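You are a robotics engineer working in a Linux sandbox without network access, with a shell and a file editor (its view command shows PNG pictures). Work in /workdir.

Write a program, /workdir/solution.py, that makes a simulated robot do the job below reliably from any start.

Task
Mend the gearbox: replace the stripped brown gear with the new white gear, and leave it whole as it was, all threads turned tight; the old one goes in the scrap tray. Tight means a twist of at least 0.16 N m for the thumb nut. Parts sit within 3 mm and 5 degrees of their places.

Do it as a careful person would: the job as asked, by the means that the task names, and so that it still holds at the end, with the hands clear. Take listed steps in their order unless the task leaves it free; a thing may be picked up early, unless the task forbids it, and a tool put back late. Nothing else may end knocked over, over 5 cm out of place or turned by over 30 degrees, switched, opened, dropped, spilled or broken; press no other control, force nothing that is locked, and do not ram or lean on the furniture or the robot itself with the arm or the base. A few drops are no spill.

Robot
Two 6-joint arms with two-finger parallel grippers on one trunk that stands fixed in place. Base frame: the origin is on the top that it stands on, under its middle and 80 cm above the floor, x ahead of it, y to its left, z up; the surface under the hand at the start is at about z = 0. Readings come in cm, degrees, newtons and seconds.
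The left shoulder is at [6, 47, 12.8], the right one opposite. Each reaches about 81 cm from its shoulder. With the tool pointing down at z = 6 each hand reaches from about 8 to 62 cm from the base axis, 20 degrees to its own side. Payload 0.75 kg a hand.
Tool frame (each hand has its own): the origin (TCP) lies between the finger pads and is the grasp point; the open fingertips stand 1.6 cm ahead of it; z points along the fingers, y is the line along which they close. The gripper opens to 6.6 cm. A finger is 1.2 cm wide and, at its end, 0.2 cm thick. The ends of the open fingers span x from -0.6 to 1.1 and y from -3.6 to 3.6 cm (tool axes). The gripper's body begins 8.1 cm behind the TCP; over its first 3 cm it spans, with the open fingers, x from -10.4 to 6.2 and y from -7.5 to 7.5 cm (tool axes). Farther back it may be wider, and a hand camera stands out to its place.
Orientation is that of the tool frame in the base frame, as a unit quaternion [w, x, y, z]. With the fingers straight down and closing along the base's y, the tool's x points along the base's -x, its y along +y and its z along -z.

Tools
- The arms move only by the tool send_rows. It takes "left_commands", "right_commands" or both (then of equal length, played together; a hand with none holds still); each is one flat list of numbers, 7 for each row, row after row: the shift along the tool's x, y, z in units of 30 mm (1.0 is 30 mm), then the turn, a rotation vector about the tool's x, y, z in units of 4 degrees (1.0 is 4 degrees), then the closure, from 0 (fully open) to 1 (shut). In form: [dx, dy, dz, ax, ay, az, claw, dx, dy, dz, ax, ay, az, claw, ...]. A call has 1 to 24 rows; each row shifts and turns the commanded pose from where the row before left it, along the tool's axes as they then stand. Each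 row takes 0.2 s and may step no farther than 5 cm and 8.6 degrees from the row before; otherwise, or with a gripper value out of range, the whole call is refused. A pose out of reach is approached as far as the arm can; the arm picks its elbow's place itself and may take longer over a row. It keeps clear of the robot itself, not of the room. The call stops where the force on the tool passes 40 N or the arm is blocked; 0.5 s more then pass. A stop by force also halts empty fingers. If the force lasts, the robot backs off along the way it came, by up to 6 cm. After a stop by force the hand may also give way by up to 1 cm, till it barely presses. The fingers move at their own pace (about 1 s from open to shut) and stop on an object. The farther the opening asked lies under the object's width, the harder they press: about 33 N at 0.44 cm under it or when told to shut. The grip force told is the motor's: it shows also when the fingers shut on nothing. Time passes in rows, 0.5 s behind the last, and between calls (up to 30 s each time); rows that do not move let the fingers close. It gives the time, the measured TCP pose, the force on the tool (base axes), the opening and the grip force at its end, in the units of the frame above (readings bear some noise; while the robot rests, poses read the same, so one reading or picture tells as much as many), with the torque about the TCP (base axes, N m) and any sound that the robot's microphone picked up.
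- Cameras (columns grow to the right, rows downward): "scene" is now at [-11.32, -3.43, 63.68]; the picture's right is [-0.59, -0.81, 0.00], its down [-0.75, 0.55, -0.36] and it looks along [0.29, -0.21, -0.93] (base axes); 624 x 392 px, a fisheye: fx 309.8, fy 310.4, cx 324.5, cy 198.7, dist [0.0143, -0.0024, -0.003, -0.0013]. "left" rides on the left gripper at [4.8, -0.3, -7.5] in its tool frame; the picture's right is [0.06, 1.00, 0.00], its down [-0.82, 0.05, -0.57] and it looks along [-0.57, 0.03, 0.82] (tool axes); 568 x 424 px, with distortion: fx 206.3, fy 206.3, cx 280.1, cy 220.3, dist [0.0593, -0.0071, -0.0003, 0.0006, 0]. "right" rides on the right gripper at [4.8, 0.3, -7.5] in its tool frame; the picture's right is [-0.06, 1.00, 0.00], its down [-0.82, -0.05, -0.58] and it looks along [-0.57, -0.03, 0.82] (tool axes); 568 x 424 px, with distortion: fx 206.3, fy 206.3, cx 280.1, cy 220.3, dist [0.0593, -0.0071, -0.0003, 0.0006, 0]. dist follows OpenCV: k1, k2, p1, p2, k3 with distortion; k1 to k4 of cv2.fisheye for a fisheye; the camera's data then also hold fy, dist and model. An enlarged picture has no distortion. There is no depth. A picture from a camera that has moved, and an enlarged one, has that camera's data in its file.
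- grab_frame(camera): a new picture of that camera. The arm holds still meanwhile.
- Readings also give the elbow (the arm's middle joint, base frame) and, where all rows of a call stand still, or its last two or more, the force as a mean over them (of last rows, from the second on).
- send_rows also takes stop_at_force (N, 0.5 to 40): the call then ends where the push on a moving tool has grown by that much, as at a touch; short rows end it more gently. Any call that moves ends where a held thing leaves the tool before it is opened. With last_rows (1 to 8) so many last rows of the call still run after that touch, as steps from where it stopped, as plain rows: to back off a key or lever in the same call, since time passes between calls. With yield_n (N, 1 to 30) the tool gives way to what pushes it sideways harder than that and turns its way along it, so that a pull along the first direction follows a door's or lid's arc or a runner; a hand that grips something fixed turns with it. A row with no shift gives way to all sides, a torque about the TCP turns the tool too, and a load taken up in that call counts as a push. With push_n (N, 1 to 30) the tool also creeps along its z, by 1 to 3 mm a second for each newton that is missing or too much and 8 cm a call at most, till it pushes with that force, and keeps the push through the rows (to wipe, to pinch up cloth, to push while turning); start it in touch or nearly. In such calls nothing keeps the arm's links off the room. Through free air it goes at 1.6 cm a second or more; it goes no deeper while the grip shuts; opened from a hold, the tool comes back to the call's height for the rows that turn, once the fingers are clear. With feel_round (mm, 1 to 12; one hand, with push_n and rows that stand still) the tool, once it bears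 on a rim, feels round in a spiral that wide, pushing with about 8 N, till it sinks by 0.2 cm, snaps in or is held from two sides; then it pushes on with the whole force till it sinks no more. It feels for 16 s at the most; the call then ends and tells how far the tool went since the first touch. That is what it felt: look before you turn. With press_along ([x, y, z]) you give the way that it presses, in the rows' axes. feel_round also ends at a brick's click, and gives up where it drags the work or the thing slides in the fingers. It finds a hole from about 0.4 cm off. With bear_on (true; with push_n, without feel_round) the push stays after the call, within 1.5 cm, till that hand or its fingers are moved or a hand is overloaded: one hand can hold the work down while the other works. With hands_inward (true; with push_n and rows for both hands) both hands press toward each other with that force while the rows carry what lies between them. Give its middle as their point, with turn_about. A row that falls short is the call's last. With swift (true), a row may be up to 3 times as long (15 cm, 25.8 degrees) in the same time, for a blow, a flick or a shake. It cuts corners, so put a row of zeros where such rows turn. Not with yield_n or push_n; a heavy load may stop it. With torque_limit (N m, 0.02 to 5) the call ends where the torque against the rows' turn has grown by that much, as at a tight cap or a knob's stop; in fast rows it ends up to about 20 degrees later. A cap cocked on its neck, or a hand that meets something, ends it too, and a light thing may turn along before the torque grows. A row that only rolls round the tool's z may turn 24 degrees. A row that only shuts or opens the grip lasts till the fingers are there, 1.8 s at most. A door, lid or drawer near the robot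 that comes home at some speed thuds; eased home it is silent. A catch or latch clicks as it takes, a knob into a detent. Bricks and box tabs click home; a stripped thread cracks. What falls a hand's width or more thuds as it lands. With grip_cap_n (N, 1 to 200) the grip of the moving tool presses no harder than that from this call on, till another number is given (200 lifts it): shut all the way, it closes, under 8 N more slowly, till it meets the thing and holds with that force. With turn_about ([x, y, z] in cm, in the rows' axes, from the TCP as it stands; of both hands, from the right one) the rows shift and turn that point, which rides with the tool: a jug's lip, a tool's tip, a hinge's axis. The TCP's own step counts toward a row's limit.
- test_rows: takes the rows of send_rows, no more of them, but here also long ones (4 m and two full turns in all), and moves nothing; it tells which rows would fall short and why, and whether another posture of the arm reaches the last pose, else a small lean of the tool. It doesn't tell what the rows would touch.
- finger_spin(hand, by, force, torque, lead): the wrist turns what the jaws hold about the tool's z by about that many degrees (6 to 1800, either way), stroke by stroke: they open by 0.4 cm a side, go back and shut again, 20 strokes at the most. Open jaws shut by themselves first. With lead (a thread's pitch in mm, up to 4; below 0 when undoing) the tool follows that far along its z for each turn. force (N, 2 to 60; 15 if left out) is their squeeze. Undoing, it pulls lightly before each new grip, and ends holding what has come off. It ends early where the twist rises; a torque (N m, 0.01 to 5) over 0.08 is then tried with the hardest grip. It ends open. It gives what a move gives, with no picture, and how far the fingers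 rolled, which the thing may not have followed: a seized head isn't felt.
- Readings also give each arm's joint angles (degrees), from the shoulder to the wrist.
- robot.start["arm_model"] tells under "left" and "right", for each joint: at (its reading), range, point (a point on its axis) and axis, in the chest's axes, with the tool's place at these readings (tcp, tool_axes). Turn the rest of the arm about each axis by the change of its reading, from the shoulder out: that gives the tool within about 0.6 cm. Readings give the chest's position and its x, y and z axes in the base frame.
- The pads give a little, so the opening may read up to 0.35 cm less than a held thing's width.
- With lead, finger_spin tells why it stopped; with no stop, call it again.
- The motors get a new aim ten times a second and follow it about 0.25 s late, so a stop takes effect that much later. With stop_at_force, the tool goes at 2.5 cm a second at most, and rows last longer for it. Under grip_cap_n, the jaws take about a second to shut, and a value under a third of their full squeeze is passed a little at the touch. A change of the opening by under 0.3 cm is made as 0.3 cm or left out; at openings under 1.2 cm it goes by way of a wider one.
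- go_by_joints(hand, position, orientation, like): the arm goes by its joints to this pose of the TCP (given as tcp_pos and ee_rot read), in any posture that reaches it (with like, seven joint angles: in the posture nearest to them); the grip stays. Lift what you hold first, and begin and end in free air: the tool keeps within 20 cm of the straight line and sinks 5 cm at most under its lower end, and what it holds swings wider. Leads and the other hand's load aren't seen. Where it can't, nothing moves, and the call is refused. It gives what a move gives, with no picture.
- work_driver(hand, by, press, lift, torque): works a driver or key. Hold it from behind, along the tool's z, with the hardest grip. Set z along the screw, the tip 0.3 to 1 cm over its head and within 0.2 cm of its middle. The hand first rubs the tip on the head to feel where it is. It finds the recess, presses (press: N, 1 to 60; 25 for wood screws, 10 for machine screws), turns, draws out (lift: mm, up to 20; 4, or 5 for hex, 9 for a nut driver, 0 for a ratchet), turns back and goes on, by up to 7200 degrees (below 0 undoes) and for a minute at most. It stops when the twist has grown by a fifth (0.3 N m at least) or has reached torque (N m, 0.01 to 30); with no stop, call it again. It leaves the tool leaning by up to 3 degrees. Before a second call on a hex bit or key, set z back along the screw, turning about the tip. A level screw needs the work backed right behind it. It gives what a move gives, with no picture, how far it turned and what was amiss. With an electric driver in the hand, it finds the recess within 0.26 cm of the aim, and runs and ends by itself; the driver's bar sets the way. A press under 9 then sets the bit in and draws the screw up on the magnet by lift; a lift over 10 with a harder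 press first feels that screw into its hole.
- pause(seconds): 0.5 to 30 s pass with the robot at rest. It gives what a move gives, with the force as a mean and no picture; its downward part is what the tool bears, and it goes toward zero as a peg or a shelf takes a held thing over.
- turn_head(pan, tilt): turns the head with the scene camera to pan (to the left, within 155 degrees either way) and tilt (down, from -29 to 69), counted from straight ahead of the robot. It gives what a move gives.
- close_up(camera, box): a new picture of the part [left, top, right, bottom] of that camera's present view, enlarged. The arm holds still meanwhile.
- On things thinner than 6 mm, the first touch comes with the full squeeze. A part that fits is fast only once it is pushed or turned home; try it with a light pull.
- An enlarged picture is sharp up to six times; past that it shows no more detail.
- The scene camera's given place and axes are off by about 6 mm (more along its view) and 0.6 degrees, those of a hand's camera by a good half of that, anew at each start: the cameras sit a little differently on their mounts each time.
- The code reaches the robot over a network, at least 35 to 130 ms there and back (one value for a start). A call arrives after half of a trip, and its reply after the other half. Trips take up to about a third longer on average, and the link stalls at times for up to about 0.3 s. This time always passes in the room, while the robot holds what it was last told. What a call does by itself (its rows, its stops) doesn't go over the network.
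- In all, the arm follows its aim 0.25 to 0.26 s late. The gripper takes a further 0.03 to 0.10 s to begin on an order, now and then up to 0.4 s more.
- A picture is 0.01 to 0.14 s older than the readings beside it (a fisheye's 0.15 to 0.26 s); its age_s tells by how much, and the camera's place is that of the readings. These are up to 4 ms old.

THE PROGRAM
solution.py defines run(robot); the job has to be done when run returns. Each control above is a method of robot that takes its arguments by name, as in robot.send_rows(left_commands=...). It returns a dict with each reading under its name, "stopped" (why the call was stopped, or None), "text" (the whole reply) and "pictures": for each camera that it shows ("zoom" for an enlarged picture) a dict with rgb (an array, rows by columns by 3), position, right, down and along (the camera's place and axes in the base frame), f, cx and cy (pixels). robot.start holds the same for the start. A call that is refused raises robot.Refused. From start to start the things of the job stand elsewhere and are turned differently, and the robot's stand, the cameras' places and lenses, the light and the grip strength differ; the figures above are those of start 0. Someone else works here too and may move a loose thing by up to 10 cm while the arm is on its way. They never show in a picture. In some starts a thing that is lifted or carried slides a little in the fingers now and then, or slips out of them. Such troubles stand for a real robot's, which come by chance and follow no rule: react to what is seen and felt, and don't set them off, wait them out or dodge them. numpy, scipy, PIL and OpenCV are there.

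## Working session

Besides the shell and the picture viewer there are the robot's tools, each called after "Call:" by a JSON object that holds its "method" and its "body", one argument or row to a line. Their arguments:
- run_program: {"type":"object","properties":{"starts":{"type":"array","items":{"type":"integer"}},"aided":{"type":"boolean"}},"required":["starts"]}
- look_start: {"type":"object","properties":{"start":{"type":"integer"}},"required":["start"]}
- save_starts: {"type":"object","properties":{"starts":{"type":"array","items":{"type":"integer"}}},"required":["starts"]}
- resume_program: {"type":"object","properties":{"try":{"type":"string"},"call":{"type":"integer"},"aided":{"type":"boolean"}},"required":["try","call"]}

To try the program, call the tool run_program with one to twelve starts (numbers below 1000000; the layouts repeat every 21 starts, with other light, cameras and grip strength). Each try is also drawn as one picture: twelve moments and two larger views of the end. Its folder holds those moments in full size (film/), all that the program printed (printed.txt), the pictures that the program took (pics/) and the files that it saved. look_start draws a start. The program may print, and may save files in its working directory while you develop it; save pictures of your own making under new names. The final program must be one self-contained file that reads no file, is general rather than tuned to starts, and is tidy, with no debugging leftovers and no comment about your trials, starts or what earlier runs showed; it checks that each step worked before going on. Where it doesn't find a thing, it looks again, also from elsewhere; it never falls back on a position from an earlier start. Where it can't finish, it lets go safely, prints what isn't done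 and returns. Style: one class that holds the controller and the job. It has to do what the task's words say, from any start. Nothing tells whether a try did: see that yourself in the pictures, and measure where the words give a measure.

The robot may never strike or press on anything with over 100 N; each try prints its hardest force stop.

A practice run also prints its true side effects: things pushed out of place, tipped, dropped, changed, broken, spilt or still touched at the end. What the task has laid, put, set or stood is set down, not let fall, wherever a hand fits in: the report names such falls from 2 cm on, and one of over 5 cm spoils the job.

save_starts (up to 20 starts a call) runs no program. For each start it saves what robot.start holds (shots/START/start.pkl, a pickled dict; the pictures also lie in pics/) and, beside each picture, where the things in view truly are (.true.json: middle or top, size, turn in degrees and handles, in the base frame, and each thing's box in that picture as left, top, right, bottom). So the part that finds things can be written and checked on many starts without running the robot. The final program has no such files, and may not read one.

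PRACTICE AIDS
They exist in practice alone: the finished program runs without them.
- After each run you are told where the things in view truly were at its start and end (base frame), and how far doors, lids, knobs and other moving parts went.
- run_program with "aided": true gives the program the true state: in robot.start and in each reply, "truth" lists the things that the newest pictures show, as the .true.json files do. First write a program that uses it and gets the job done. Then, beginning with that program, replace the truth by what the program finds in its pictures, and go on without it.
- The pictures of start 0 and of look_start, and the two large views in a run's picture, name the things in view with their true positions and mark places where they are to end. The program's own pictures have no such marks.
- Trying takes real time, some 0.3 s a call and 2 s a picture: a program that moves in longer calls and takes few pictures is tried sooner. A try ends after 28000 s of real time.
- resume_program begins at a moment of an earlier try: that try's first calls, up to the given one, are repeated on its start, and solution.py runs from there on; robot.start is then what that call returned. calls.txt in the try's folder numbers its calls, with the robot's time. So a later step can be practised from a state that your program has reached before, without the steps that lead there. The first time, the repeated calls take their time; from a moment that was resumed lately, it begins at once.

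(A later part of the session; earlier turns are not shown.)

View /workdir/pics/a.png

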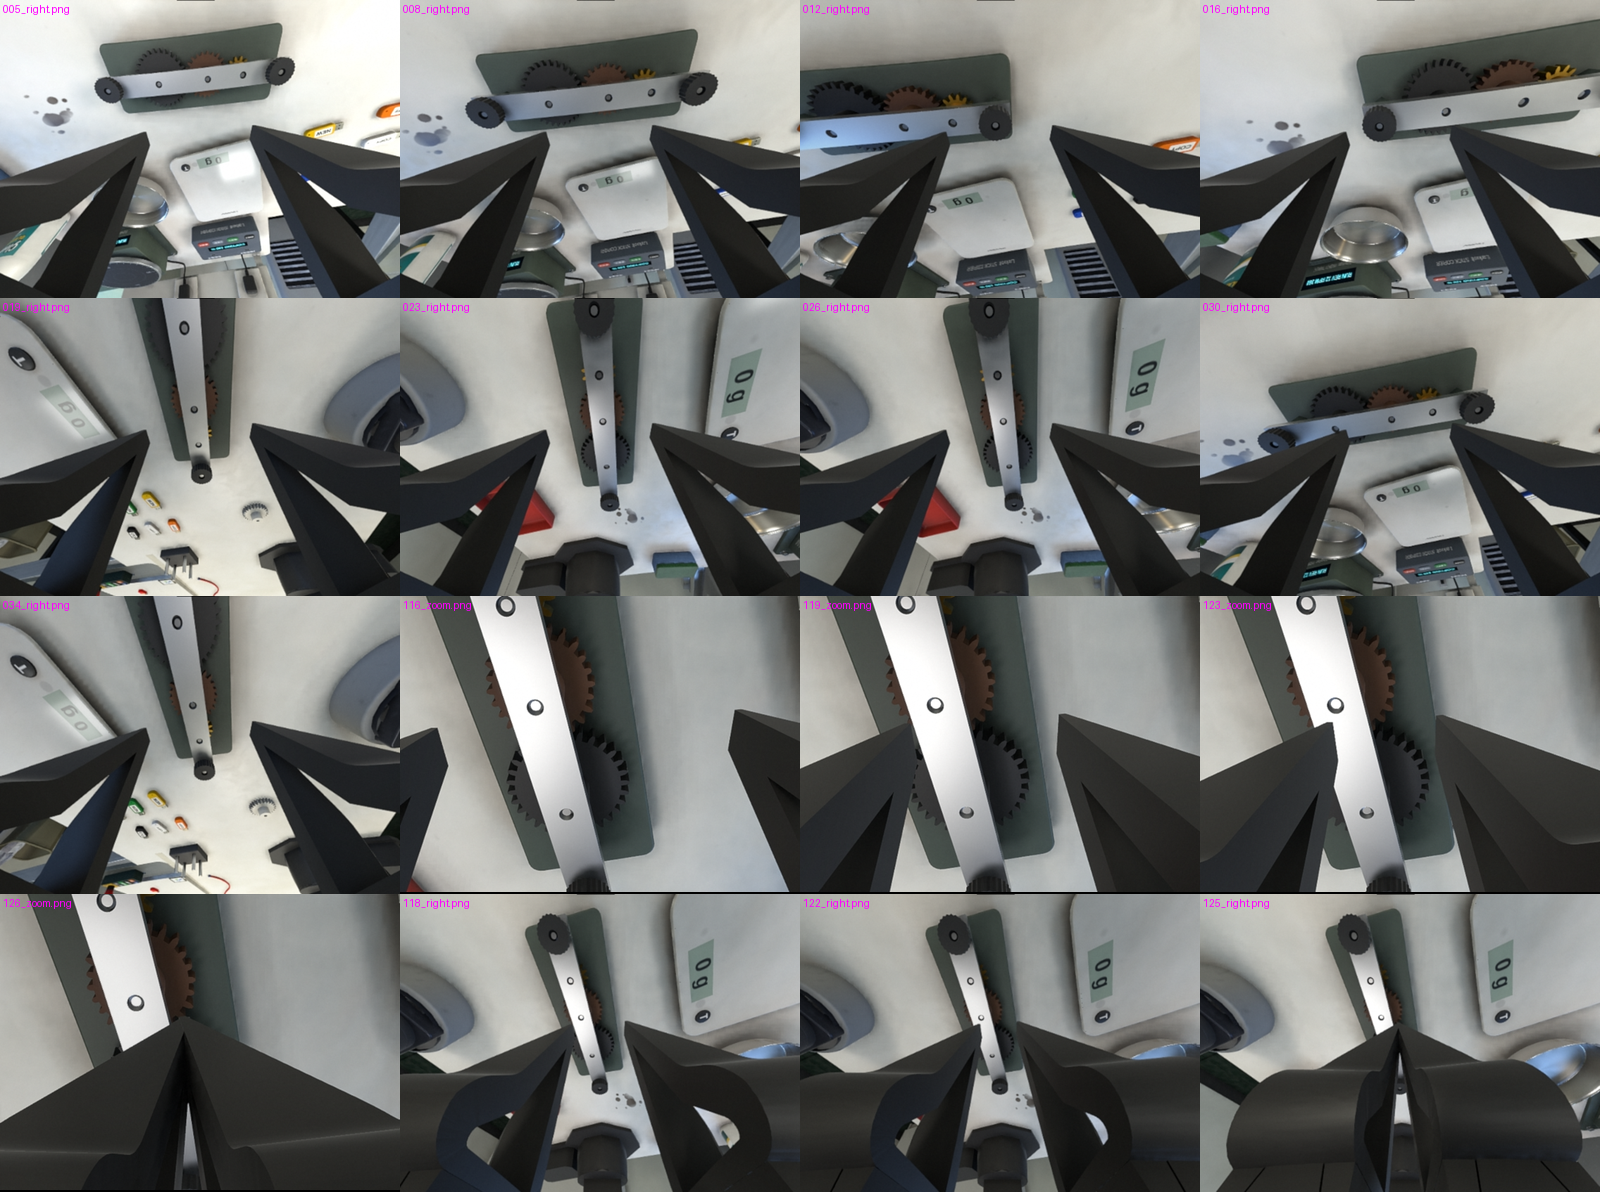

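```bash
cd /workdir; cat > dev/vis0.py <<'E'
import numpy as np, cv2, pickle
from scipy.spatial.transform import Rotation as Rot
from scipy import ndimage as ndi
def T(R=None,p=(0,0,0)):
    M=np.eye(4)
    if R is not None: M[:3,:3]=R
    M[:3,3]=p; return M
def Rz(a): return Rot.from_euler('z',a,degrees=True).as_matrix()
def app(M,P): return np.asarray(P)@M[:3,:3].T+M[:3,3]
inv=np.linalg.inv
class Pic:
    def __init__(s,d):
        s.rgb=np.asarray(d['rgb']); s.f=np.array([d['f'],d.get('fy',d['f'])]); s.c=np.array([d['cx'],d['cy']])
        s.k=np.array(d['dist']) if 'dist' in d else None; s.model=d.get('model')
        R=np.column_stack([d['right'],d['down'],d['along']]); U,_,V=np.linalg.svd(R)
        s.pose=T(U@V,d['position'])
    def proj(s,P):
        P=np.atleast_2d(P); z=np.maximum(P[:,2:],1e-3); xy=P[:,:2]/z
        if s.model=='fisheye':
            r=np.linalg.norm(P[:,:2],axis=1,keepdims=True)+1e-9; t=np.arctan2(r,P[:,2:]); t2=t*t;k=s.k
            xy=P[:,:2]/r*t*(1+t2*(k[0]+t2*(k[1]+t2*(k[2]+t2*k[3]))))
        elif s.model:
            k=s.k; x,y=xy.T; r2=np.minimum(x*x+y*y,6); g=1+r2*(k[0]+r2*(k[1]+r2*k[4]))
            xy=np.column_stack([x*g+2*k[2]*x*y+k[3]*(r2+2*x*x),y*g+k[2]*(r2+2*y*y)+2*k[3]*x*y])
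        return xy*s.f+s.c
    def rays(s,uv):
        uv=np.atleast_2d(uv).astype(float); K=np.array([[s.f[0],0,s.c[0]],[0,s.f[1],s.c[1]],[0,0,1]])
        if s.model=='fisheye': xy=cv2.fisheye.undistortPoints(uv[None],K,s.k)[0]
        elif s.model: xy=cv2.undistortPointsIter(uv[:,None],K,s.k,None,None,(3,30,1e-9))[:,0]
        else: xy=(uv-s.c)/s.f
        return np.column_stack([xy,np.ones(len(xy))])
    def hit(s,uv,z,cam=None):
        cam=s.pose if cam is None else cam
        d=s.rays(uv)@cam[:3,:3].T; return cam[:3,3]+d*((z-cam[2,3])/d[:,2])[:,None]
    def plan(s,cam,z,x0,x1,y0,y1,res):
        xs=np.arange(x0,x1,res); ys=np.arange(y1,y0,-res); X,Y=np.meshgrid(xs,ys)
        uv=s.proj(app(inv(cam),np.column_stack([X.ravel(),Y.ravel(),np.full(X.size,z)]))).astype(np.float32).reshape(*X.shape,2)
        return cv2.remap(s.rgb,uv[...,0],uv[...,1],cv2.INTER_CUBIC)
def load(run):
    L=pickle.load(open(run+'/log.pkl','rb')); out=[];last=None
    for name,k,r in L:
        if 'left_tcp_pos' in r: last=r
        for c,p in r.get('pictures',{}).items(): out.append((k.get('camera'),c,Pic(p),last,r))
    return out
def quat2R(q): return Rot.from_quat([q[1],q[2],q[3],q[0]]).as_matrix()
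def tool(r,h): return T(quat2R(r[h+'_ee_rot']),r[h+'_tcp_pos'])
def circle(x,y,z,r,n=48):
    a=np.arange(n)*2*np.pi/n; return np.column_stack([x+r*np.cos(a),y+r*np.sin(a),np.full(n,z)])
def rrect(a,b,r,z,step=0.25):
    P=[]
    for i,(sx,sy) in enumerate([(1,1),(-1,1),(-1,-1),(1,-1)]):
        t=np.radians(90*i+np.linspace(0,90,7)); P+=list(np.column_stack([sx*(a-r)+r*np.cos(t),sy*(b-r)+r*np.sin(t)]))
    P=np.array(P+P[:1]); s=np.r_[0,np.cumsum(np.linalg.norm(np.diff(P,axis=0),axis=1))]; u=np.linspace(0,s[-1],int(s[-1]/step),endpoint=False)
    return np.column_stack([np.interp(u,s,P[:,0]),np.interp(u,s,P[:,1]),np.full(len(u),z)])
def draw(pic,M,curves,scale=2,col=(255,0,255)):
    im=cv2.resize(pic.rgb,None,fx=scale,fy=scale,interpolation=cv2.INTER_CUBIC)
    for C in curves:
        P=app(M,C); uv=(pic.proj(P[P[:,2]>1])+.5)*scale-.5
        for u in uv:
            if abs(u).max()<5000: cv2.circle(im,(int(u[0]*16),int(u[1]*16)),12,col,-1,cv2.LINE_AA,4)
    return im
def save(f,im): cv2.imwrite(f,np.ascontiguousarray(im[...,::-1]))
E
cat > dev/t1.py <<'E'
from vis0 import *
D=load('../runs/003_start0')
G=T(Rz(-101.4),[19.42,-9.4,0])
curves=[rrect(10.5,4,.6,2.0),rrect(10.5,4,.6,0),rrect(10,1.1,.01,5.7)]+[circle(x,0,5.7,.28,16) for x in(-5.4,-1.6,3.8)]+[circle(x,0,7.1,1.2) for x in(-8.8,8.8)]
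save('../pics/a.png',np.hstack([draw(D[0][2],inv(D[0][2].pose)@G,curves,1.5)[:848],draw(D[3][2],inv(D[3][2].pose)@G,curves)]))
E
cd dev; python3 t1.py
```

```text
(no output)
```

View /workdir/pics/a.png

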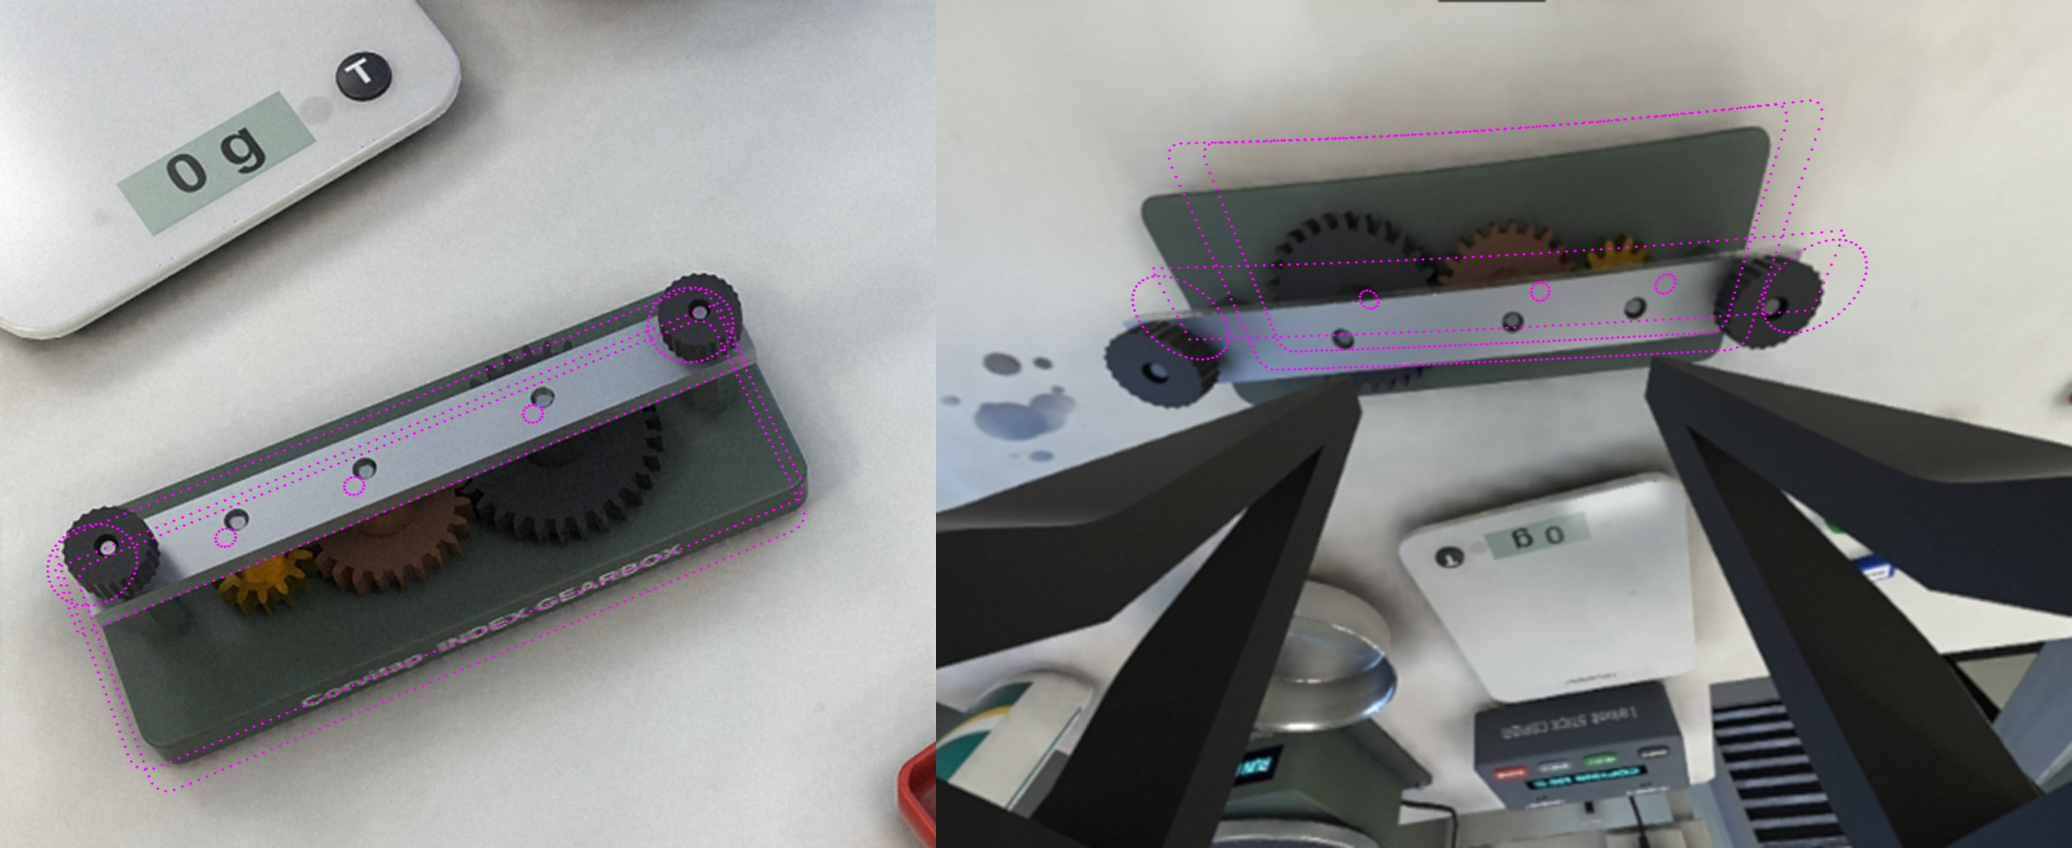

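```bash
cd /workdir; cat > dev/fit0.py <<'E'
from vis0 import *
from scipy.optimize import least_squares
def rim(x,y,a,b,r,step):
    """points and outward normals round a rounded rectangle"""
    P=[];N=[]
    for i,(sx,sy) in enumerate([(1,1),(-1,1),(-1,-1),(1,-1)]):
        n=max(2,int(round(r*np.pi/2/step*1.5))); t=np.radians(90*(i+(np.arange(n)+.5)/n)); d=np.column_stack([np.cos(t),np.sin(t)])
        c=np.array([sx*(a-r),sy*(b-r)]); P.append(c+r*d); N.append(d)
        t=np.radians(90*(i+1)); d=np.round([np.cos(t),np.sin(t)]); L=2*((a if i%2==0 else b)-r); n=int(round(L/step))
        if n:
            P.append(c+r*d+np.outer((np.arange(n)+.5)/n*L,[-d[1],d[0]])); N.append(np.tile(d,(n,1)))
    return np.vstack(P)+[x,y],np.vstack(N)
def hidden(P,eye,solids):
    h=np.zeros(len(P),bool); d=eye-P
    for (x,y,a,b,r,z0,z1) in solids:
        t0=np.clip((z0-P[:,2])/d[:,2],0,1); t1=np.clip((z1-P[:,2])/d[:,2],0,1)
        t=t0[:,None]+(t1-t0)[:,None]*np.linspace(0,1,9)
        q=np.abs(P[:,None,:2]+t[...,None]*d[:,None,:2]-[x,y])-[a-r,b-r]
        sd=np.linalg.norm(np.maximum(q,0),axis=2)+np.minimum(q.max(2),0)-r
        h|=(sd.min(1)<0.08)&(t1>0)
    return h
def finger_mask(pic,Pc,width,camT):
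    P=app(camT,Pc) # tool frame
    eye=camT[:3,3]; h=np.zeros(len(P),bool)
    for z in np.linspace(1.9,-6,24):
        t=(z-eye[2])/(P[:,2]-eye[2]); q=eye+(P-eye)*t[:,None]; back=max(0,1.6-z)
        h|=(t<1)&(t>0)&(abs(q[:,1])>width/2-.45)&(abs(q[:,1])<width/2+.7+back*.55)&(abs(q[:,0])<1.0+back*.25)
    return h
def profiles(gray,uv,n,rng,step=.5):
    s=np.arange(-rng,rng+1e-6,step); X=uv[:,None]+s[None,:,None]*n[:,None]
    return s,cv2.remap(gray,X[...,0].astype(np.float32),X[...,1].astype(np.float32),cv2.INTER_CUBIC,borderMode=cv2.BORDER_REPLICATE)
def search(pic,M,P,Tn,pol,rng,sig=0.8,thr=0.05):
    g=cv2.GaussianBlur(np.sqrt(pic.rgb.astype(np.float32).mean(2)/255+.02)**2,(0,0),sig)
    uv=pic.proj(app(M,P)); t=pic.proj(app(M,P+.01*Tn))-uv; t/=np.linalg.norm(t,axis=1,keepdims=True); n=np.column_stack([-t[:,1],t[:,0]])
    s,I=profiles(g,uv,n,rng+1)
    D=(I[:,2:]-I[:,:-2]); s=s[1:-1]
    D=np.where(pol[:,None]==0,abs(D),D*pol[:,None])/np.sqrt(I[:,1:-1].clip(.02))
    S=D*np.exp(-.5*(s/rng)**2); i=S[:,1:-1].argmax(1)+1; k=np.arange(len(i))
    D2=(I[:,2:]-I[:,:-2]); D2=np.where(pol[:,None]==0,abs(D2),D2*pol[:,None])
    for _ in range(2):
        i=np.clip(i+(D2[k,i+1]>D2[k,i]).astype(int)-(D2[k,i-1]>D2[k,i]),1,len(s)-2)
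    a,b,c=D2[k,i-1],D2[k,i],D2[k,i+1]; off=s[i]+.25*np.clip((a-c)/np.minimum(a-2*b+c,-1e-9),-1,1)
    H,W=g.shape
    ok=(D[k,i]>thr)&(b>=a)&(b>=c)&(uv[:,0]>3)&(uv[:,0]<W-4)&(uv[:,1]>4)&(uv[:,1]<H-7)
    return uv+off[:,None]*n,n,ok
def X(v,c=(0,0,0)):
    return T(p=c)@T(Rot.from_rotvec(v[:3]).as_matrix(),v[3:6])@T(p=-np.array(c))
G0=dict(ba=10.5,bb=4.,br=.6,bz=2.0,wa=10.,wb=1.1,hr=.28,nr=1.17,h1=-5.4,h2=-1.6,h3=3.8,nx=8.8,nz=7.1,bz0=0.)
def model(g,eye,fixed=None):
    sol=[(0,0,g['wa'],g['wb'],.01,4.9,5.7)]+[(s*g['nx'],0,1.2,1.2,1.2,5.7,7.1) for s in(-1,1)]+[(s*g['nx'],0,.8,.8,.8,2,4.9) for s in(-1,1)]+[(-5.4,0,1.6,1.6,1.6,2.3,3.3),(-1.6,0,2.6,2.6,2.6,2.3,3.3),(3.8,0,3.2,3.2,3.2,2.3,3.3)]
    out=[]
    def ring(gg,kind):
        if kind=='base': return (0,0,gg['ba'],gg['bb'],gg['br'])
    def add(par,par0,z,sel,pol,occ,step=.3):
        P0,N=rim(*par0,step)
        # re-express with new params keeping sample identity
        x,y,a,b,r=par; x0,y0,a0,b0,r0=par0
        core=(P0-[x0,y0]-r0*N)*[(a-r)/max(a0-r0,1e-9),(b-r)/max(b0-r0,1e-9)]
        P=np.column_stack([core+[x,y]+r*N,np.full(len(N),z)])
        P00=np.column_stack([P0,np.full(len(N),z)])
        face=((eye[:2]-P0)*N).sum(1)/(eye[2]-z)
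        m={'away':face<-.0,'toward':face>.03,'all':face>-9}[sel]&~hidden(P00,eye,occ)
        out.append((P,np.column_stack([-N[:,1],N[:,0],0*N[:,0]]),np.full(len(N),pol),m))
    z=G0
    add((0,0,g['ba'],g['bb'],g['br']),(0,0,z['ba'],z['bb'],z['br']),g['bz'],'away',1,sol)
    add((0,0,g['ba'],g['bb'],g['br']),(0,0,z['ba'],z['bb'],z['br']),g['bz0'],'toward',1,sol)
    add((0,0,9,g['wb'],.001),(0,0,9,z['wb'],.001),5.7,'away',-1,sol[1:3]); out[-1][3][abs(out[-1][0][:,0])>7]=False
    add((0,0,9,g['wb'],.001),(0,0,9,z['wb'],.001),4.9,'toward',-1,sol[1:3]); out[-1][3][abs(out[-1][0][:,0])>7]=False
    for h in('h1','h2','h3'): add((g[h],0,g['hr'],g['hr'],g['hr']),(z[h],0,z['hr'],z['hr'],z['hr']),5.7,'away',1,sol[1:3],.1)
    for s in(-1,1): add((s*g['nx'],0,g['nr'],g['nr'],g['nr']),(s*z['nx'],0,z['nr'],z['nr'],z['nr']),g['nz'],'away',1,[],.2)
    P,Tn,pol,m=[np.concatenate(x) for x in zip(*out)]
    return P,Tn,pol,m
def coarse(pic,M,P,Tn,pol,rng=40):
    g=cv2.GaussianBlur(np.log(pic.rgb.astype(np.float32).mean(2)+15),(0,0),2)
    uv=pic.proj(app(M,P)); t=pic.proj(app(M,P+.01*Tn))-uv; t/=np.linalg.norm(t,axis=1,keepdims=True); n=np.column_stack([-t[:,1],t[:,0]])
    c=app(M,P).mean(0); best=(-1,M); d=np.linalg.norm(c)
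    for roll in (-6,-3,0,3,6):
      for sc in (-.06,0,.06):
        for dx in np.arange(-2.5,2.6,.35):
            for dy in np.arange(-2.5,2.6,.35):
                M2=M@T(Rz(roll),[dx,dy,sc*d]); u=pic.proj(app(M2,P)); 
                a=np.clip(np.round(u+4*n).astype(int),0,[g.shape[1]-1,g.shape[0]-1]); b=np.clip(np.round(u-4*n).astype(int),0,[g.shape[1]-1,g.shape[0]-1])
                s=np.clip((g[a[:,1],a[:,0]]-g[b[:,1],b[:,0]])*pol,-.3,.6).mean()
                if s>best[0]: best=(s,M2)
    return best[1]
def refine(pic,M,g,camT=None,width=6.6,rngs=(10,6,4,2.5,2),do_coarse=False,Mc=None):
    for rng in rngs:
        P,Tn,pol,m=model(g,inv(M)[:3,3]); m&=app(M,P)[:,2]>1
        if camT is not None: m&=~finger_mask(pic,app(M,P),width,camT)
        if do_coarse:
            M=coarse(pic,M,P[m],Tn[m],-pol[m]); do_coarse=False
        q,n,ok=search(pic,M,P,Tn,-pol,rng); ok&=m
        f=lambda v:np.r_[((pic.proj(app(M@X(v),P[ok]))-q[ok])*n[ok]).sum(1),v[:3]*3,v[3:]*.1]
        r=least_squares(f,np.zeros(6),loss='cauchy',f_scale=rng/4); M=M@X(r.x)
    return M,(q,n,ok),np.median(abs(r.fun)),ok.sum(),m.sum()
E
cat > dev/t2.py <<'E'
from fit0 import *
D=load('../runs/003_start0')+load('../runs/004_start0')
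G=T(Rz(-101.4),[19.42,-9.4,0])
res=[];ims=[];E=np.eye(4)
for cam,c,pic,last,r in D:
    if cam!='right': continue
    tl=tool(last,'right'); camT=inv(tl)@pic.pose
    if c=='zoom': M0=M
    else: M0=inv(pic.pose)@G
    M,obs,med,n,m=refine(pic,M0,G0,camT,last['right_grip_width'],do_coarse=c!='zoom')
    tr=G@inv(M)@inv(camT)
    print(c,np.round(tl[:3,3],1),last['right_joint angles'],'%.2f %d/%d'%(med,n,m),'dp',np.round(tr[:3,3]-tl[:3,3],2),'dr',np.round(np.degrees(Rot.from_matrix(tr[:3,:3]@tl[:3,:3].T).as_rotvec()),2))
    res.append((pic,M,camT,last,c))
    P,Tn,pol,mm=model(G0,inv(M)[:3,3])
    ims.append(cv2.resize(draw(pic,M,[P[obs[2]]],1),(400,300),interpolation=cv2.INTER_AREA))
pickle.dump(res,open('res.pkl','wb'))
ims+=[ims[0]*0]*(-len(ims)%4)
save('../pics/a.png',np.vstack([np.hstack(ims[i:i+4]) for i in range(0,16,4)]))
E
cd dev; time python3 t2.py | sed 's/, 0.0,/,/'
```

```text
right [24.  -9.6 16.6] [64.7, 12.2, 86.0, -0.8, 82.8, 64.5] 0.07 155/374 dp [ 0.5  -1.34 -0.93] dr [ 1.93 -4.97 -2.3 ]
right [20.5 -9.2 11.6] [69.5, 12.1, 95.9, -0.9, 72.6, 80.6] 0.24 72/263 dp [-1.71  0.67  0.27] dr [-3.71  3.13 -5.69]
zoom [20.5 -9.2 11.6] [69.5, 12.1, 95.9, -0.9, 72.6, 80.6] 0.09 46/276 dp [ 0.22 -0.83 -0.8 ] dr [ 8.04 19.48 -2.38]
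right [16.4 -9.   9.2] [75.2, 11.9, 101.3, -0.9, 67.4, 86.4] 0.43 32/192 dp [ 1.17 -2.52 -2.23] dr [ 15.97 -25.33  23.41]
zoom [16.4 -9.   9.2] [75.2, 11.9, 101.3, -0.9, 67.4, 86.4] 0.11 13/166 dp [ 7.24 -3.05 -4.23] dr [  0.29 -46.7   17.56]
right [ 22.  -10.6  16.7] [66.7, 8.7, 90.7, -1.0, 81.1, 77.7] 0.09 144/373 dp [2.59 0.14 1.26] dr [ 3.28  5.22 -2.58]
right [ 21.3 -10.2  12.4] [68.0, 10.0, 97.3, -1.0, 72.3, 79.1] 0.05 46/309 dp [-0.96  2.53 -0.76] dr [ 0.51  3.52 -3.61]
right [22.3 -1.6  9.7] [70.7, 27.8, 75.4, -1.0, 77.4, 81.8] 0.09 73/346 dp [ 2.27  1.17 -0.37] dr [-2.03  9.72 -4.03]
right [ 19.1 -17.8   9.6] [66.4, -1.1, 117.6, -1.1, 64.0, 77.9] 0.09 52/260 dp [-1.73  2.76 -0.57] dr [ -2.27 -10.21  -4.45]
right [20.1 -8.3 11.7] [70.5, 13.4, 93.9, -1.0, 73.3, -7.7] 0.15 105/307 dp [ 1.8   1.4  -0.17] dr [ 1.23 -0.25 -2.49]
right [20.1 -8.  11.7] [70.5, 13.7, 93.6, -0.9, 73.0, 171.9] 0.07 163/361 dp [ 1.62 -0.    1.19] dr [ 3.4  -0.02 -2.52]
right [20.1 -8.  11.7] [70.5, 13.7, 93.5, -0.9, 73.0, 174.6] 0.07 163/375 dp [1.99 0.83 1.67] dr [ 3.36  0.77 -2.56]
right [20.1 -8.  11.7] [70.5, 13.7, 93.5, -0.8, 73.2, 85.6] 0.11 59/244 dp [-1.78 -0.62  1.06] dr [ 2.69  5.46 -3.  ]
right [20.1 -8.1 11.7] [70.5, 13.7, 93.4, -0.8, 73.3, -4.3] 0.06 132/353 dp [ 1.82  1.47 -0.61] dr [ 1.92 -0.27 -2.5 ]
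right [20.1 -8.  18.9] [70.5, 12.3, 81.6, -0.8, 87.9, -4.5] 0.06 140/364 dp [ 0.85  2.09 -2.04] dr [ 0.97 -5.53 -2.26]
right [ 20.7 -15.7   9.4] [65.2, 3.6, 112.0, -0.8, 65.2, -9.8] 0.07 108/247 dp [ 0.79 -2.54  0.25] dr [ 0.88 -7.39 -2.39]
right [32.7 -0.  19.5] [60.7, 49.2, 18.2, -0.8, 113.5, -14.9] 0.06 26/378 dp [  1.39 -37.48  17.06] dr [ 41.05  -2.12 -20.47]
right [37.4 -8.6 14. ] [51.1, 30.0, 63.5, -0.7, 87.9, 65.1] 0.00 0/352 dp [-2.6   0.2   1.29] dr [0. 0. 3.]
right [24.4 -7.8 14.2] [65.2, 16.4, 84.6, -0.7, 79.9, 174.6] 0.09 128/309 dp [-0.99  0.94  3.37] dr [  2.   -18.91  -2.29]
right [22.8 -7.9 14.2] [66.9, 15.0, 86.5, -0.4, 79.4, 174.6] 0.12 118/349 dp [-6.15  4.95 10.16] dr [ -9.21 -32.41  -1.42]
zoom [22.8 -7.9 14.2] [66.9, 15.0, 86.5, -0.4, 79.4, 174.6] 0.03 89/347 dp [-7.11  2.32 10.24] dr [ -3.81 -34.47  -1.54]
right [22.8 -7.9 14.3] [66.9, 15.0, 86.5, -0.4, 79.5, 174.6] 0.09 113/259 dp [-0.21  0.62  2.07] dr [  3.42 -13.33  -2.34]
zoom [22.8 -7.9 14.3] [66.9, 15.0, 86.5, -0.4, 79.5, 174.6] 0.04 64/261 dp [-2.21 -2.84 -5.1 ] dr [ -2.   -27.26  -1.79]
right [22.8 -7.9 14.3] [66.9, 14.8, 86.7, -0.4, 79.3, 174.6] 0.11 99/225 dp [0.01 0.1  2.21] dr [  7.68 -12.8   -2.42]
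zoom [22.8 -7.9 14.3] [66.9, 14.8, 86.7, -0.4, 79.3, 174.6] 0.03 77/258 dp [-0.59  2.34  0.81] dr [ -0.15 -16.4   -2.07]
right [22.8 -7.9 14.3] [66.9, 14.8, 86.8, -0.4, 79.3, 174.6] 0.06 114/242 dp [ 5.28 -0.54  8.93] dr [ 2.96  2.7  -2.29]
zoom [22.8 -7.9 14.3] [66.9, 14.8, 86.8, -0.4, 79.3, 174.6] 0.03 75/241 dp [ 4.77 -0.75  8.87] dr [ 3.28  1.49 -2.55]
real	0m9.196s
user	0m9.065s
sys	0m0.196s
```

View /workdir/pics/a.png

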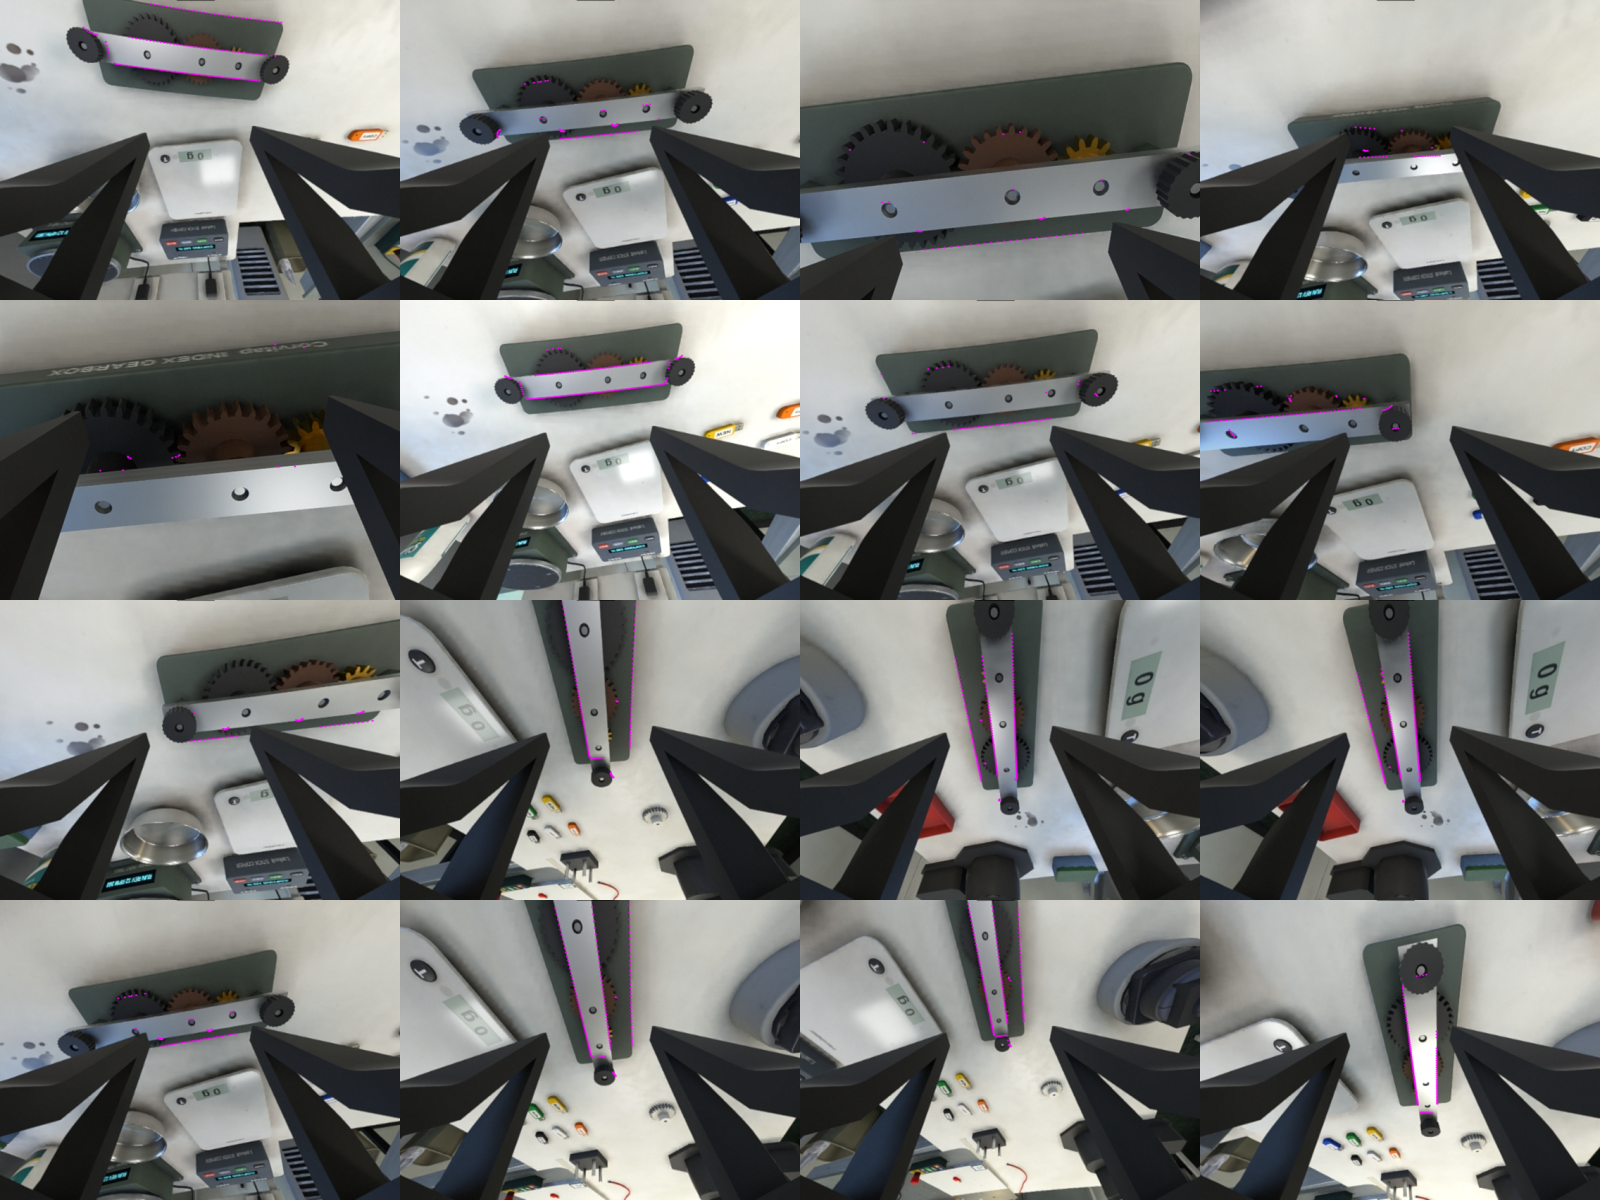

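```bash
cd /workdir/dev; sed -i 's/-pol\[m\]/pol[m]/; s/Tn,-pol,rng/Tn,pol,rng/' fit0.py; python3 t2.py | sed 's/, 0.0,/,/'
cat > t3.py <<'E'
from fit0 import *
import fit0
res=pickle.load(open('res.pkl','rb'))
res=[r for i,r in enumerate(res) if i not in (16,17)]
keys=['bb','br','bz','wb','hr','nr','h1','h2','h3','nx','nz']
g=dict(G0)
Ms=[r[1] for r in res]
for it in range(3):
    obs=[]
    for i,(pic,_,camT,last,c) in enumerate(res):
        Ms[i],o,med,n,m=refine(pic,Ms[i],g,camT,last['right_grip_width'],rngs=(4,3) if c!='zoom' else (8,5)); obs.append(o+(inv(Ms[i])[:3,3],))
    def f(v):
        gg=dict(g); gg.update({k:g[k]+v[j] for j,k in enumerate(keys)}); out=[]
        for i,(q,n,ok,eye) in enumerate(obs):
            P=model(gg,eye)[0]; pic=res[i][0]
            out.append(((pic.proj(app(Ms[i]@X(v[len(keys)+6*i:][:6]),P[ok]))-q[ok])*n[ok]).sum(1))
        return np.concatenate(out)
    from scipy.sparse import lil_matrix
    ns=[o[2].sum() for o in obs]; S=lil_matrix((sum(ns),len(keys)+6*len(obs))); S[:,:len(keys)]=1;a=0
    for i,n in enumerate(ns): S[a:a+n,len(keys)+6*i:len(keys)+6*i+6]=1;a+=n
    r=least_squares(f,np.zeros(S.shape[1]),loss='cauchy',f_scale=.5,jac_sparsity=S,x_scale='jac',max_nfev=15)
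    for j,k in enumerate(keys): g[k]+=r.x[j]
    Ms=[M@X(r.x[len(keys)+6*i:][:6]) for i,M in enumerate(Ms)]
    print({k:round(float(v),3) for k,v in g.items()},np.median(abs(r.fun)))
G=T(Rz(-101.4),[19.42,-9.4,0])
for i,(pic,_,camT,last,c) in enumerate(res):
    M,o,med,n,m=refine(pic,Ms[i],g,camT,last['right_grip_width'],rngs=(3,2)); tl=tool(last,'right');tr=G@inv(M)@inv(camT)
    print(c,np.round(tl[:3,3],1),last['right_joint angles'],'%.2f %d/%d'%(med,n,m),'dp',np.round(tr[:3,3]-tl[:3,3],2),'dr',np.round(np.degrees(Rot.from_matrix(tr[:3,:3]@tl[:3,:3].T).as_rotvec()),2))
E
time python3 t3.py | sed 's/, 0.0,/,/'
```

```text
right [24.  -9.6 16.6] [64.7, 12.2, 86.0, -0.8, 82.8, 64.5] 0.29 348/373 dp [-0.48  0.62 -0.41] dr [ 2.87 -0.01 -2.38]
right [20.5 -9.2 11.6] [69.5, 12.1, 95.9, -0.9, 72.6, 80.6] 0.24 188/232 dp [-0.66  0.65 -0.42] dr [ 3.21 -0.29 -2.23]
zoom [20.5 -9.2 11.6] [69.5, 12.1, 95.9, -0.9, 72.6, 80.6] 0.13 209/299 dp [-0.73  0.69 -0.24] dr [ 2.67 -0.09 -2.5 ]
right [16.4 -9.   9.2] [75.2, 11.9, 101.3, -0.9, 67.4, 86.4] 0.19 146/165 dp [-0.55  0.66 -0.36] dr [ 3.31  2.1  -2.5 ]
zoom [16.4 -9.   9.2] [75.2, 11.9, 101.3, -0.9, 67.4, 86.4] 0.08 120/164 dp [-0.5   0.54 -0.39] dr [ 4.23  2.57 -2.3 ]
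right [ 22.  -10.6  16.7] [66.7, 8.7, 90.7, -1.0, 81.1, 77.7] 0.17 370/371 dp [-0.67  0.64 -0.37] dr [ 2.85 -0.46 -2.39]
right [ 21.3 -10.2  12.4] [68.0, 10.0, 97.3, -1.0, 72.3, 79.1] 0.29 350/355 dp [-0.61  0.68 -0.39] dr [ 2.86 -0.3  -2.47]
right [22.3 -1.6  9.7] [70.7, 27.8, 75.4, -1.0, 77.4, 81.8] 0.12 170/265 dp [-0.96  0.74 -0.33] dr [ 2.75 -2.07 -2.39]
right [ 19.1 -17.8   9.6] [66.4, -1.1, 117.6, -1.1, 64.0, 77.9] 0.14 196/253 dp [-0.56  0.71 -0.52] dr [ 2.41 -0.67 -2.58]
right [20.1 -8.3 11.7] [70.5, 13.4, 93.9, -1.0, 73.3, -7.7] 0.24 274/377 dp [-0.56  0.75 -0.39] dr [ 2.66  0.   -2.42]
right [20.1 -8.  11.7] [70.5, 13.7, 93.6, -0.9, 73.0, 171.9] 0.25 339/380 dp [-0.71  0.85 -0.4 ] dr [ 2.73 -0.25 -2.47]
right [20.1 -8.  11.7] [70.5, 13.7, 93.5, -0.9, 73.0, 174.6] 0.23 340/379 dp [-0.72  0.85 -0.42] dr [ 2.68 -0.24 -2.47]
right [20.1 -8.  11.7] [70.5, 13.7, 93.5, -0.8, 73.2, 85.6] 0.28 240/255 dp [-1.13  0.45 -0.21] dr [ 3.81 -1.78 -2.31]
right [20.1 -8.1 11.7] [70.5, 13.7, 93.4, -0.8, 73.3, -4.3] 0.12 232/327 dp [-0.61  0.75 -0.38] dr [ 2.54 -0.24 -2.47]
right [20.1 -8.  18.9] [70.5, 12.3, 81.6, -0.8, 87.9, -4.5] 0.10 253/330 dp [-0.67  0.7  -0.36] dr [ 2.63 -0.34 -2.32]
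right [ 20.7 -15.7   9.4] [65.2, 3.6, 112.0, -0.8, 65.2, -9.8] 0.23 295/305 dp [-0.4   0.86 -0.45] dr [ 2.16  0.18 -2.62]
right [32.7 -0.  19.5] [60.7, 49.2, 18.2, -0.8, 113.5, -14.9] 0.13 77/360 dp [-0.08  0.53 -0.16] dr [ 2.28  0.04 -2.53]
right [37.4 -8.6 14. ] [51.1, 30.0, 63.5, -0.7, 87.9, 65.1] 0.00 0/353 dp [-2.4   0.27  1.29] dr [0. 0. 6.]
right [24.4 -7.8 14.2] [65.2, 16.4, 84.6, -0.7, 79.9, 174.6] 0.30 344/353 dp [-0.47  0.69 -0.29] dr [ 3.21 -0.1  -2.49]
right [22.8 -7.9 14.2] [66.9, 15.0, 86.5, -0.4, 79.4, 174.6] 0.16 375/376 dp [-0.54  0.78 -0.41] dr [ 2.84  0.2  -2.43]
zoom [22.8 -7.9 14.2] [66.9, 15.0, 86.5, -0.4, 79.4, 174.6] 0.13 230/376 dp [-0.57  0.87 -0.4 ] dr [ 2.67  0.11 -2.47]
right [22.8 -7.9 14.3] [66.9, 15.0, 86.5, -0.4, 79.5, 174.6] 0.20 279/283 dp [-0.59  0.77 -0.42] dr [ 2.88  0.06 -2.43]
zoom [22.8 -7.9 14.3] [66.9, 15.0, 86.5, -0.4, 79.5, 174.6] 0.16 134/282 dp [-0.38  0.79 -0.49] dr [ 2.83  1.08 -2.52]
right [22.8 -7.9 14.3] [66.9, 14.8, 86.7, -0.4, 79.3, 174.6] 0.22 245/247 dp [-0.56  0.74 -0.43] dr [ 3.06  0.06 -2.38]
zoom [22.8 -7.9 14.3] [66.9, 14.8, 86.7, -0.4, 79.3, 174.6] 0.07 101/247 dp [-0.36  0.75 -0.52] dr [ 2.93  1.08 -2.48]
right [22.8 -7.9 14.3] [66.9, 14.8, 86.8, -0.4, 79.3, 174.6] 0.20 178/183 dp [-0.54  0.73 -0.43] dr [ 3.11  0.13 -2.31]
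zoom [22.8 -7.9 14.3] [66.9, 14.8, 86.8, -0.4, 79.3, 174.6] 0.16 84/182 dp [-0.49  0.75 -0.44] dr [ 3.12  0.41 -2.53]
{'ba': 10.5, 'bb': 3.997, 'br': 0.832, 'bz': 1.973, 'wa': 10.0, 'wb': 1.096, 'hr': 0.317, 'nr': 1.159, 'h1': -5.441, 'h2': -1.594, 'h3': 3.843, 'nx': 8.833, 'nz': 7.087, 'bz0': 0.0} 0.158759644385595
{'ba': 10.5, 'bb': 3.995, 'br': 0.821, 'bz': 1.961, 'wa': 10.0, 'wb': 1.1, 'hr': 0.324, 'nr': 1.161, 'h1': -5.447, 'h2': -1.604, 'h3': 3.835, 'nx': 8.835, 'nz': 7.076, 'bz0': 0.0} 0.13849123650318695
{'ba': 10.5, 'bb': 3.994, 'br': 0.821, 'bz': 1.953, 'wa': 10.0, 'wb': 1.102, 'hr': 0.327, 'nr': 1.162, 'h1': -5.449, 'h2': -1.61, 'h3': 3.824, 'nx': 8.831, 'nz': 7.072, 'bz0': 0.0} 0.1298939135032221
right [24.  -9.6 16.6] [64.7, 12.2, 86.0, -0.8, 82.8, 64.5] 0.12 350/374 dp [-0.47  0.68 -0.43] dr [ 2.65 -0.   -2.41]
right [20.5 -9.2 11.6] [69.5, 12.1, 95.9, -0.9, 72.6, 80.6] 0.15 264/301 dp [-0.57  0.75 -0.43] dr [ 2.83  0.42 -2.48]
zoom [20.5 -9.2 11.6] [69.5, 12.1, 95.9, -0.9, 72.6, 80.6] 0.10 163/235 dp [-0.61  0.73 -0.47] dr [ 2.85 -0.03 -2.41]
right [16.4 -9.   9.2] [75.2, 11.9, 101.3, -0.9, 67.4, 86.4] 0.17 144/162 dp [-0.46  0.7  -0.4 ] dr [ 3.12  2.49 -2.6 ]
zoom [16.4 -9.   9.2] [75.2, 11.9, 101.3, -0.9, 67.4, 86.4] 0.07 123/163 dp [-0.57  0.68 -0.32] dr [ 3.27  2.15 -2.54]
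right [ 22.  -10.6  16.7] [66.7, 8.7, 90.7, -1.0, 81.1, 77.7] 0.10 371/371 dp [-0.6   0.69 -0.42] dr [ 2.7  -0.21 -2.4 ]
right [ 21.3 -10.2  12.4] [68.0, 10.0, 97.3, -1.0, 72.3, 79.1] 0.10 344/357 dp [-0.55  0.72 -0.42] dr [ 2.72 -0.01 -2.48]
right [22.3 -1.6  9.7] [70.7, 27.8, 75.4, -1.0, 77.4, 81.8] 0.09 171/265 dp [-0.94  0.78 -0.41] dr [ 2.34 -2.03 -2.44]
right [ 19.1 -17.8   9.6] [66.4, -1.1, 117.6, -1.1, 64.0, 77.9] 0.12 198/253 dp [-0.55  0.7  -0.49] dr [ 2.67 -0.18 -2.58]
right [20.1 -8.3 11.7] [70.5, 13.4, 93.9, -1.0, 73.3, -7.7] 0.11 280/376 dp [-0.53  0.87 -0.44] dr [ 2.33  0.1  -2.46]
right [20.1 -8.  11.7] [70.5, 13.7, 93.6, -0.9, 73.0, 171.9] 0.11 335/379 dp [-0.72  0.81 -0.43] dr [ 2.8  -0.27 -2.47]
right [20.1 -8.  11.7] [70.5, 13.7, 93.5, -0.9, 73.0, 174.6] 0.10 341/380 dp [-0.73  0.81 -0.45] dr [ 2.78 -0.25 -2.48]
right [20.1 -8.  11.7] [70.5, 13.7, 93.5, -0.8, 73.2, 85.6] 0.24 228/257 dp [-1.11  0.37 -0.26] dr [ 4.12 -1.73 -2.27]
right [20.1 -8.1 11.7] [70.5, 13.7, 93.4, -0.8, 73.3, -4.3] 0.07 240/328 dp [-0.55  0.86 -0.44] dr [ 2.28  0.01 -2.49]
right [20.1 -8.  18.9] [70.5, 12.3, 81.6, -0.8, 87.9, -4.5] 0.08 254/329 dp [-0.6   0.79 -0.42] dr [ 2.41 -0.11 -2.31]
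right [ 20.7 -15.7   9.4] [65.2, 3.6, 112.0, -0.8, 65.2, -9.8] 0.13 297/306 dp [-0.42  0.85 -0.49] dr [ 2.26  0.04 -2.6 ]
right [24.4 -7.8 14.2] [65.2, 16.4, 84.6, -0.7, 79.9, 174.6] 0.25 345/352 dp [-0.58  0.79 -0.38] dr [ 2.8  -0.52 -2.42]
right [22.8 -7.9 14.2] [66.9, 15.0, 86.5, -0.4, 79.4, 174.6] 0.13 375/376 dp [-0.6   0.8  -0.43] dr [ 2.7  -0.07 -2.4 ]
zoom [22.8 -7.9 14.2] [66.9, 15.0, 86.5, -0.4, 79.4, 174.6] 0.07 217/376 dp [-0.64  0.8  -0.44] dr [ 2.8  -0.22 -2.5 ]
right [22.8 -7.9 14.3] [66.9, 15.0, 86.5, -0.4, 79.5, 174.6] 0.14 279/283 dp [-0.63  0.81 -0.44] dr [ 2.7  -0.15 -2.4 ]
zoom [22.8 -7.9 14.3] [66.9, 15.0, 86.5, -0.4, 79.5, 174.6] 0.09 124/283 dp [-0.67  0.82 -0.44] dr [ 2.83 -0.25 -2.52]
right [22.8 -7.9 14.3] [66.9, 14.8, 86.7, -0.4, 79.3, 174.6] 0.15 248/250 dp [-0.6   0.81 -0.46] dr [ 2.72 -0.12 -2.35]
zoom [22.8 -7.9 14.3] [66.9, 14.8, 86.7, -0.4, 79.3, 174.6] 0.34 110/248 dp [-0.57  0.84 -0.48] dr [ 2.76  0.07 -2.  ]
right [22.8 -7.9 14.3] [66.9, 14.8, 86.8, -0.4, 79.3, 174.6] 0.13 178/183 dp [-0.59  0.82 -0.46] dr [ 2.7  -0.06 -2.34]
zoom [22.8 -7.9 14.3] [66.9, 14.8, 86.8, -0.4, 79.3, 174.6] 0.05 71/181 dp [-0.62  0.85 -0.47] dr [ 2.57 -0.15 -2.4 ]
real	1m37.066s
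user	1m37.163s
sys	0m0.064s
```

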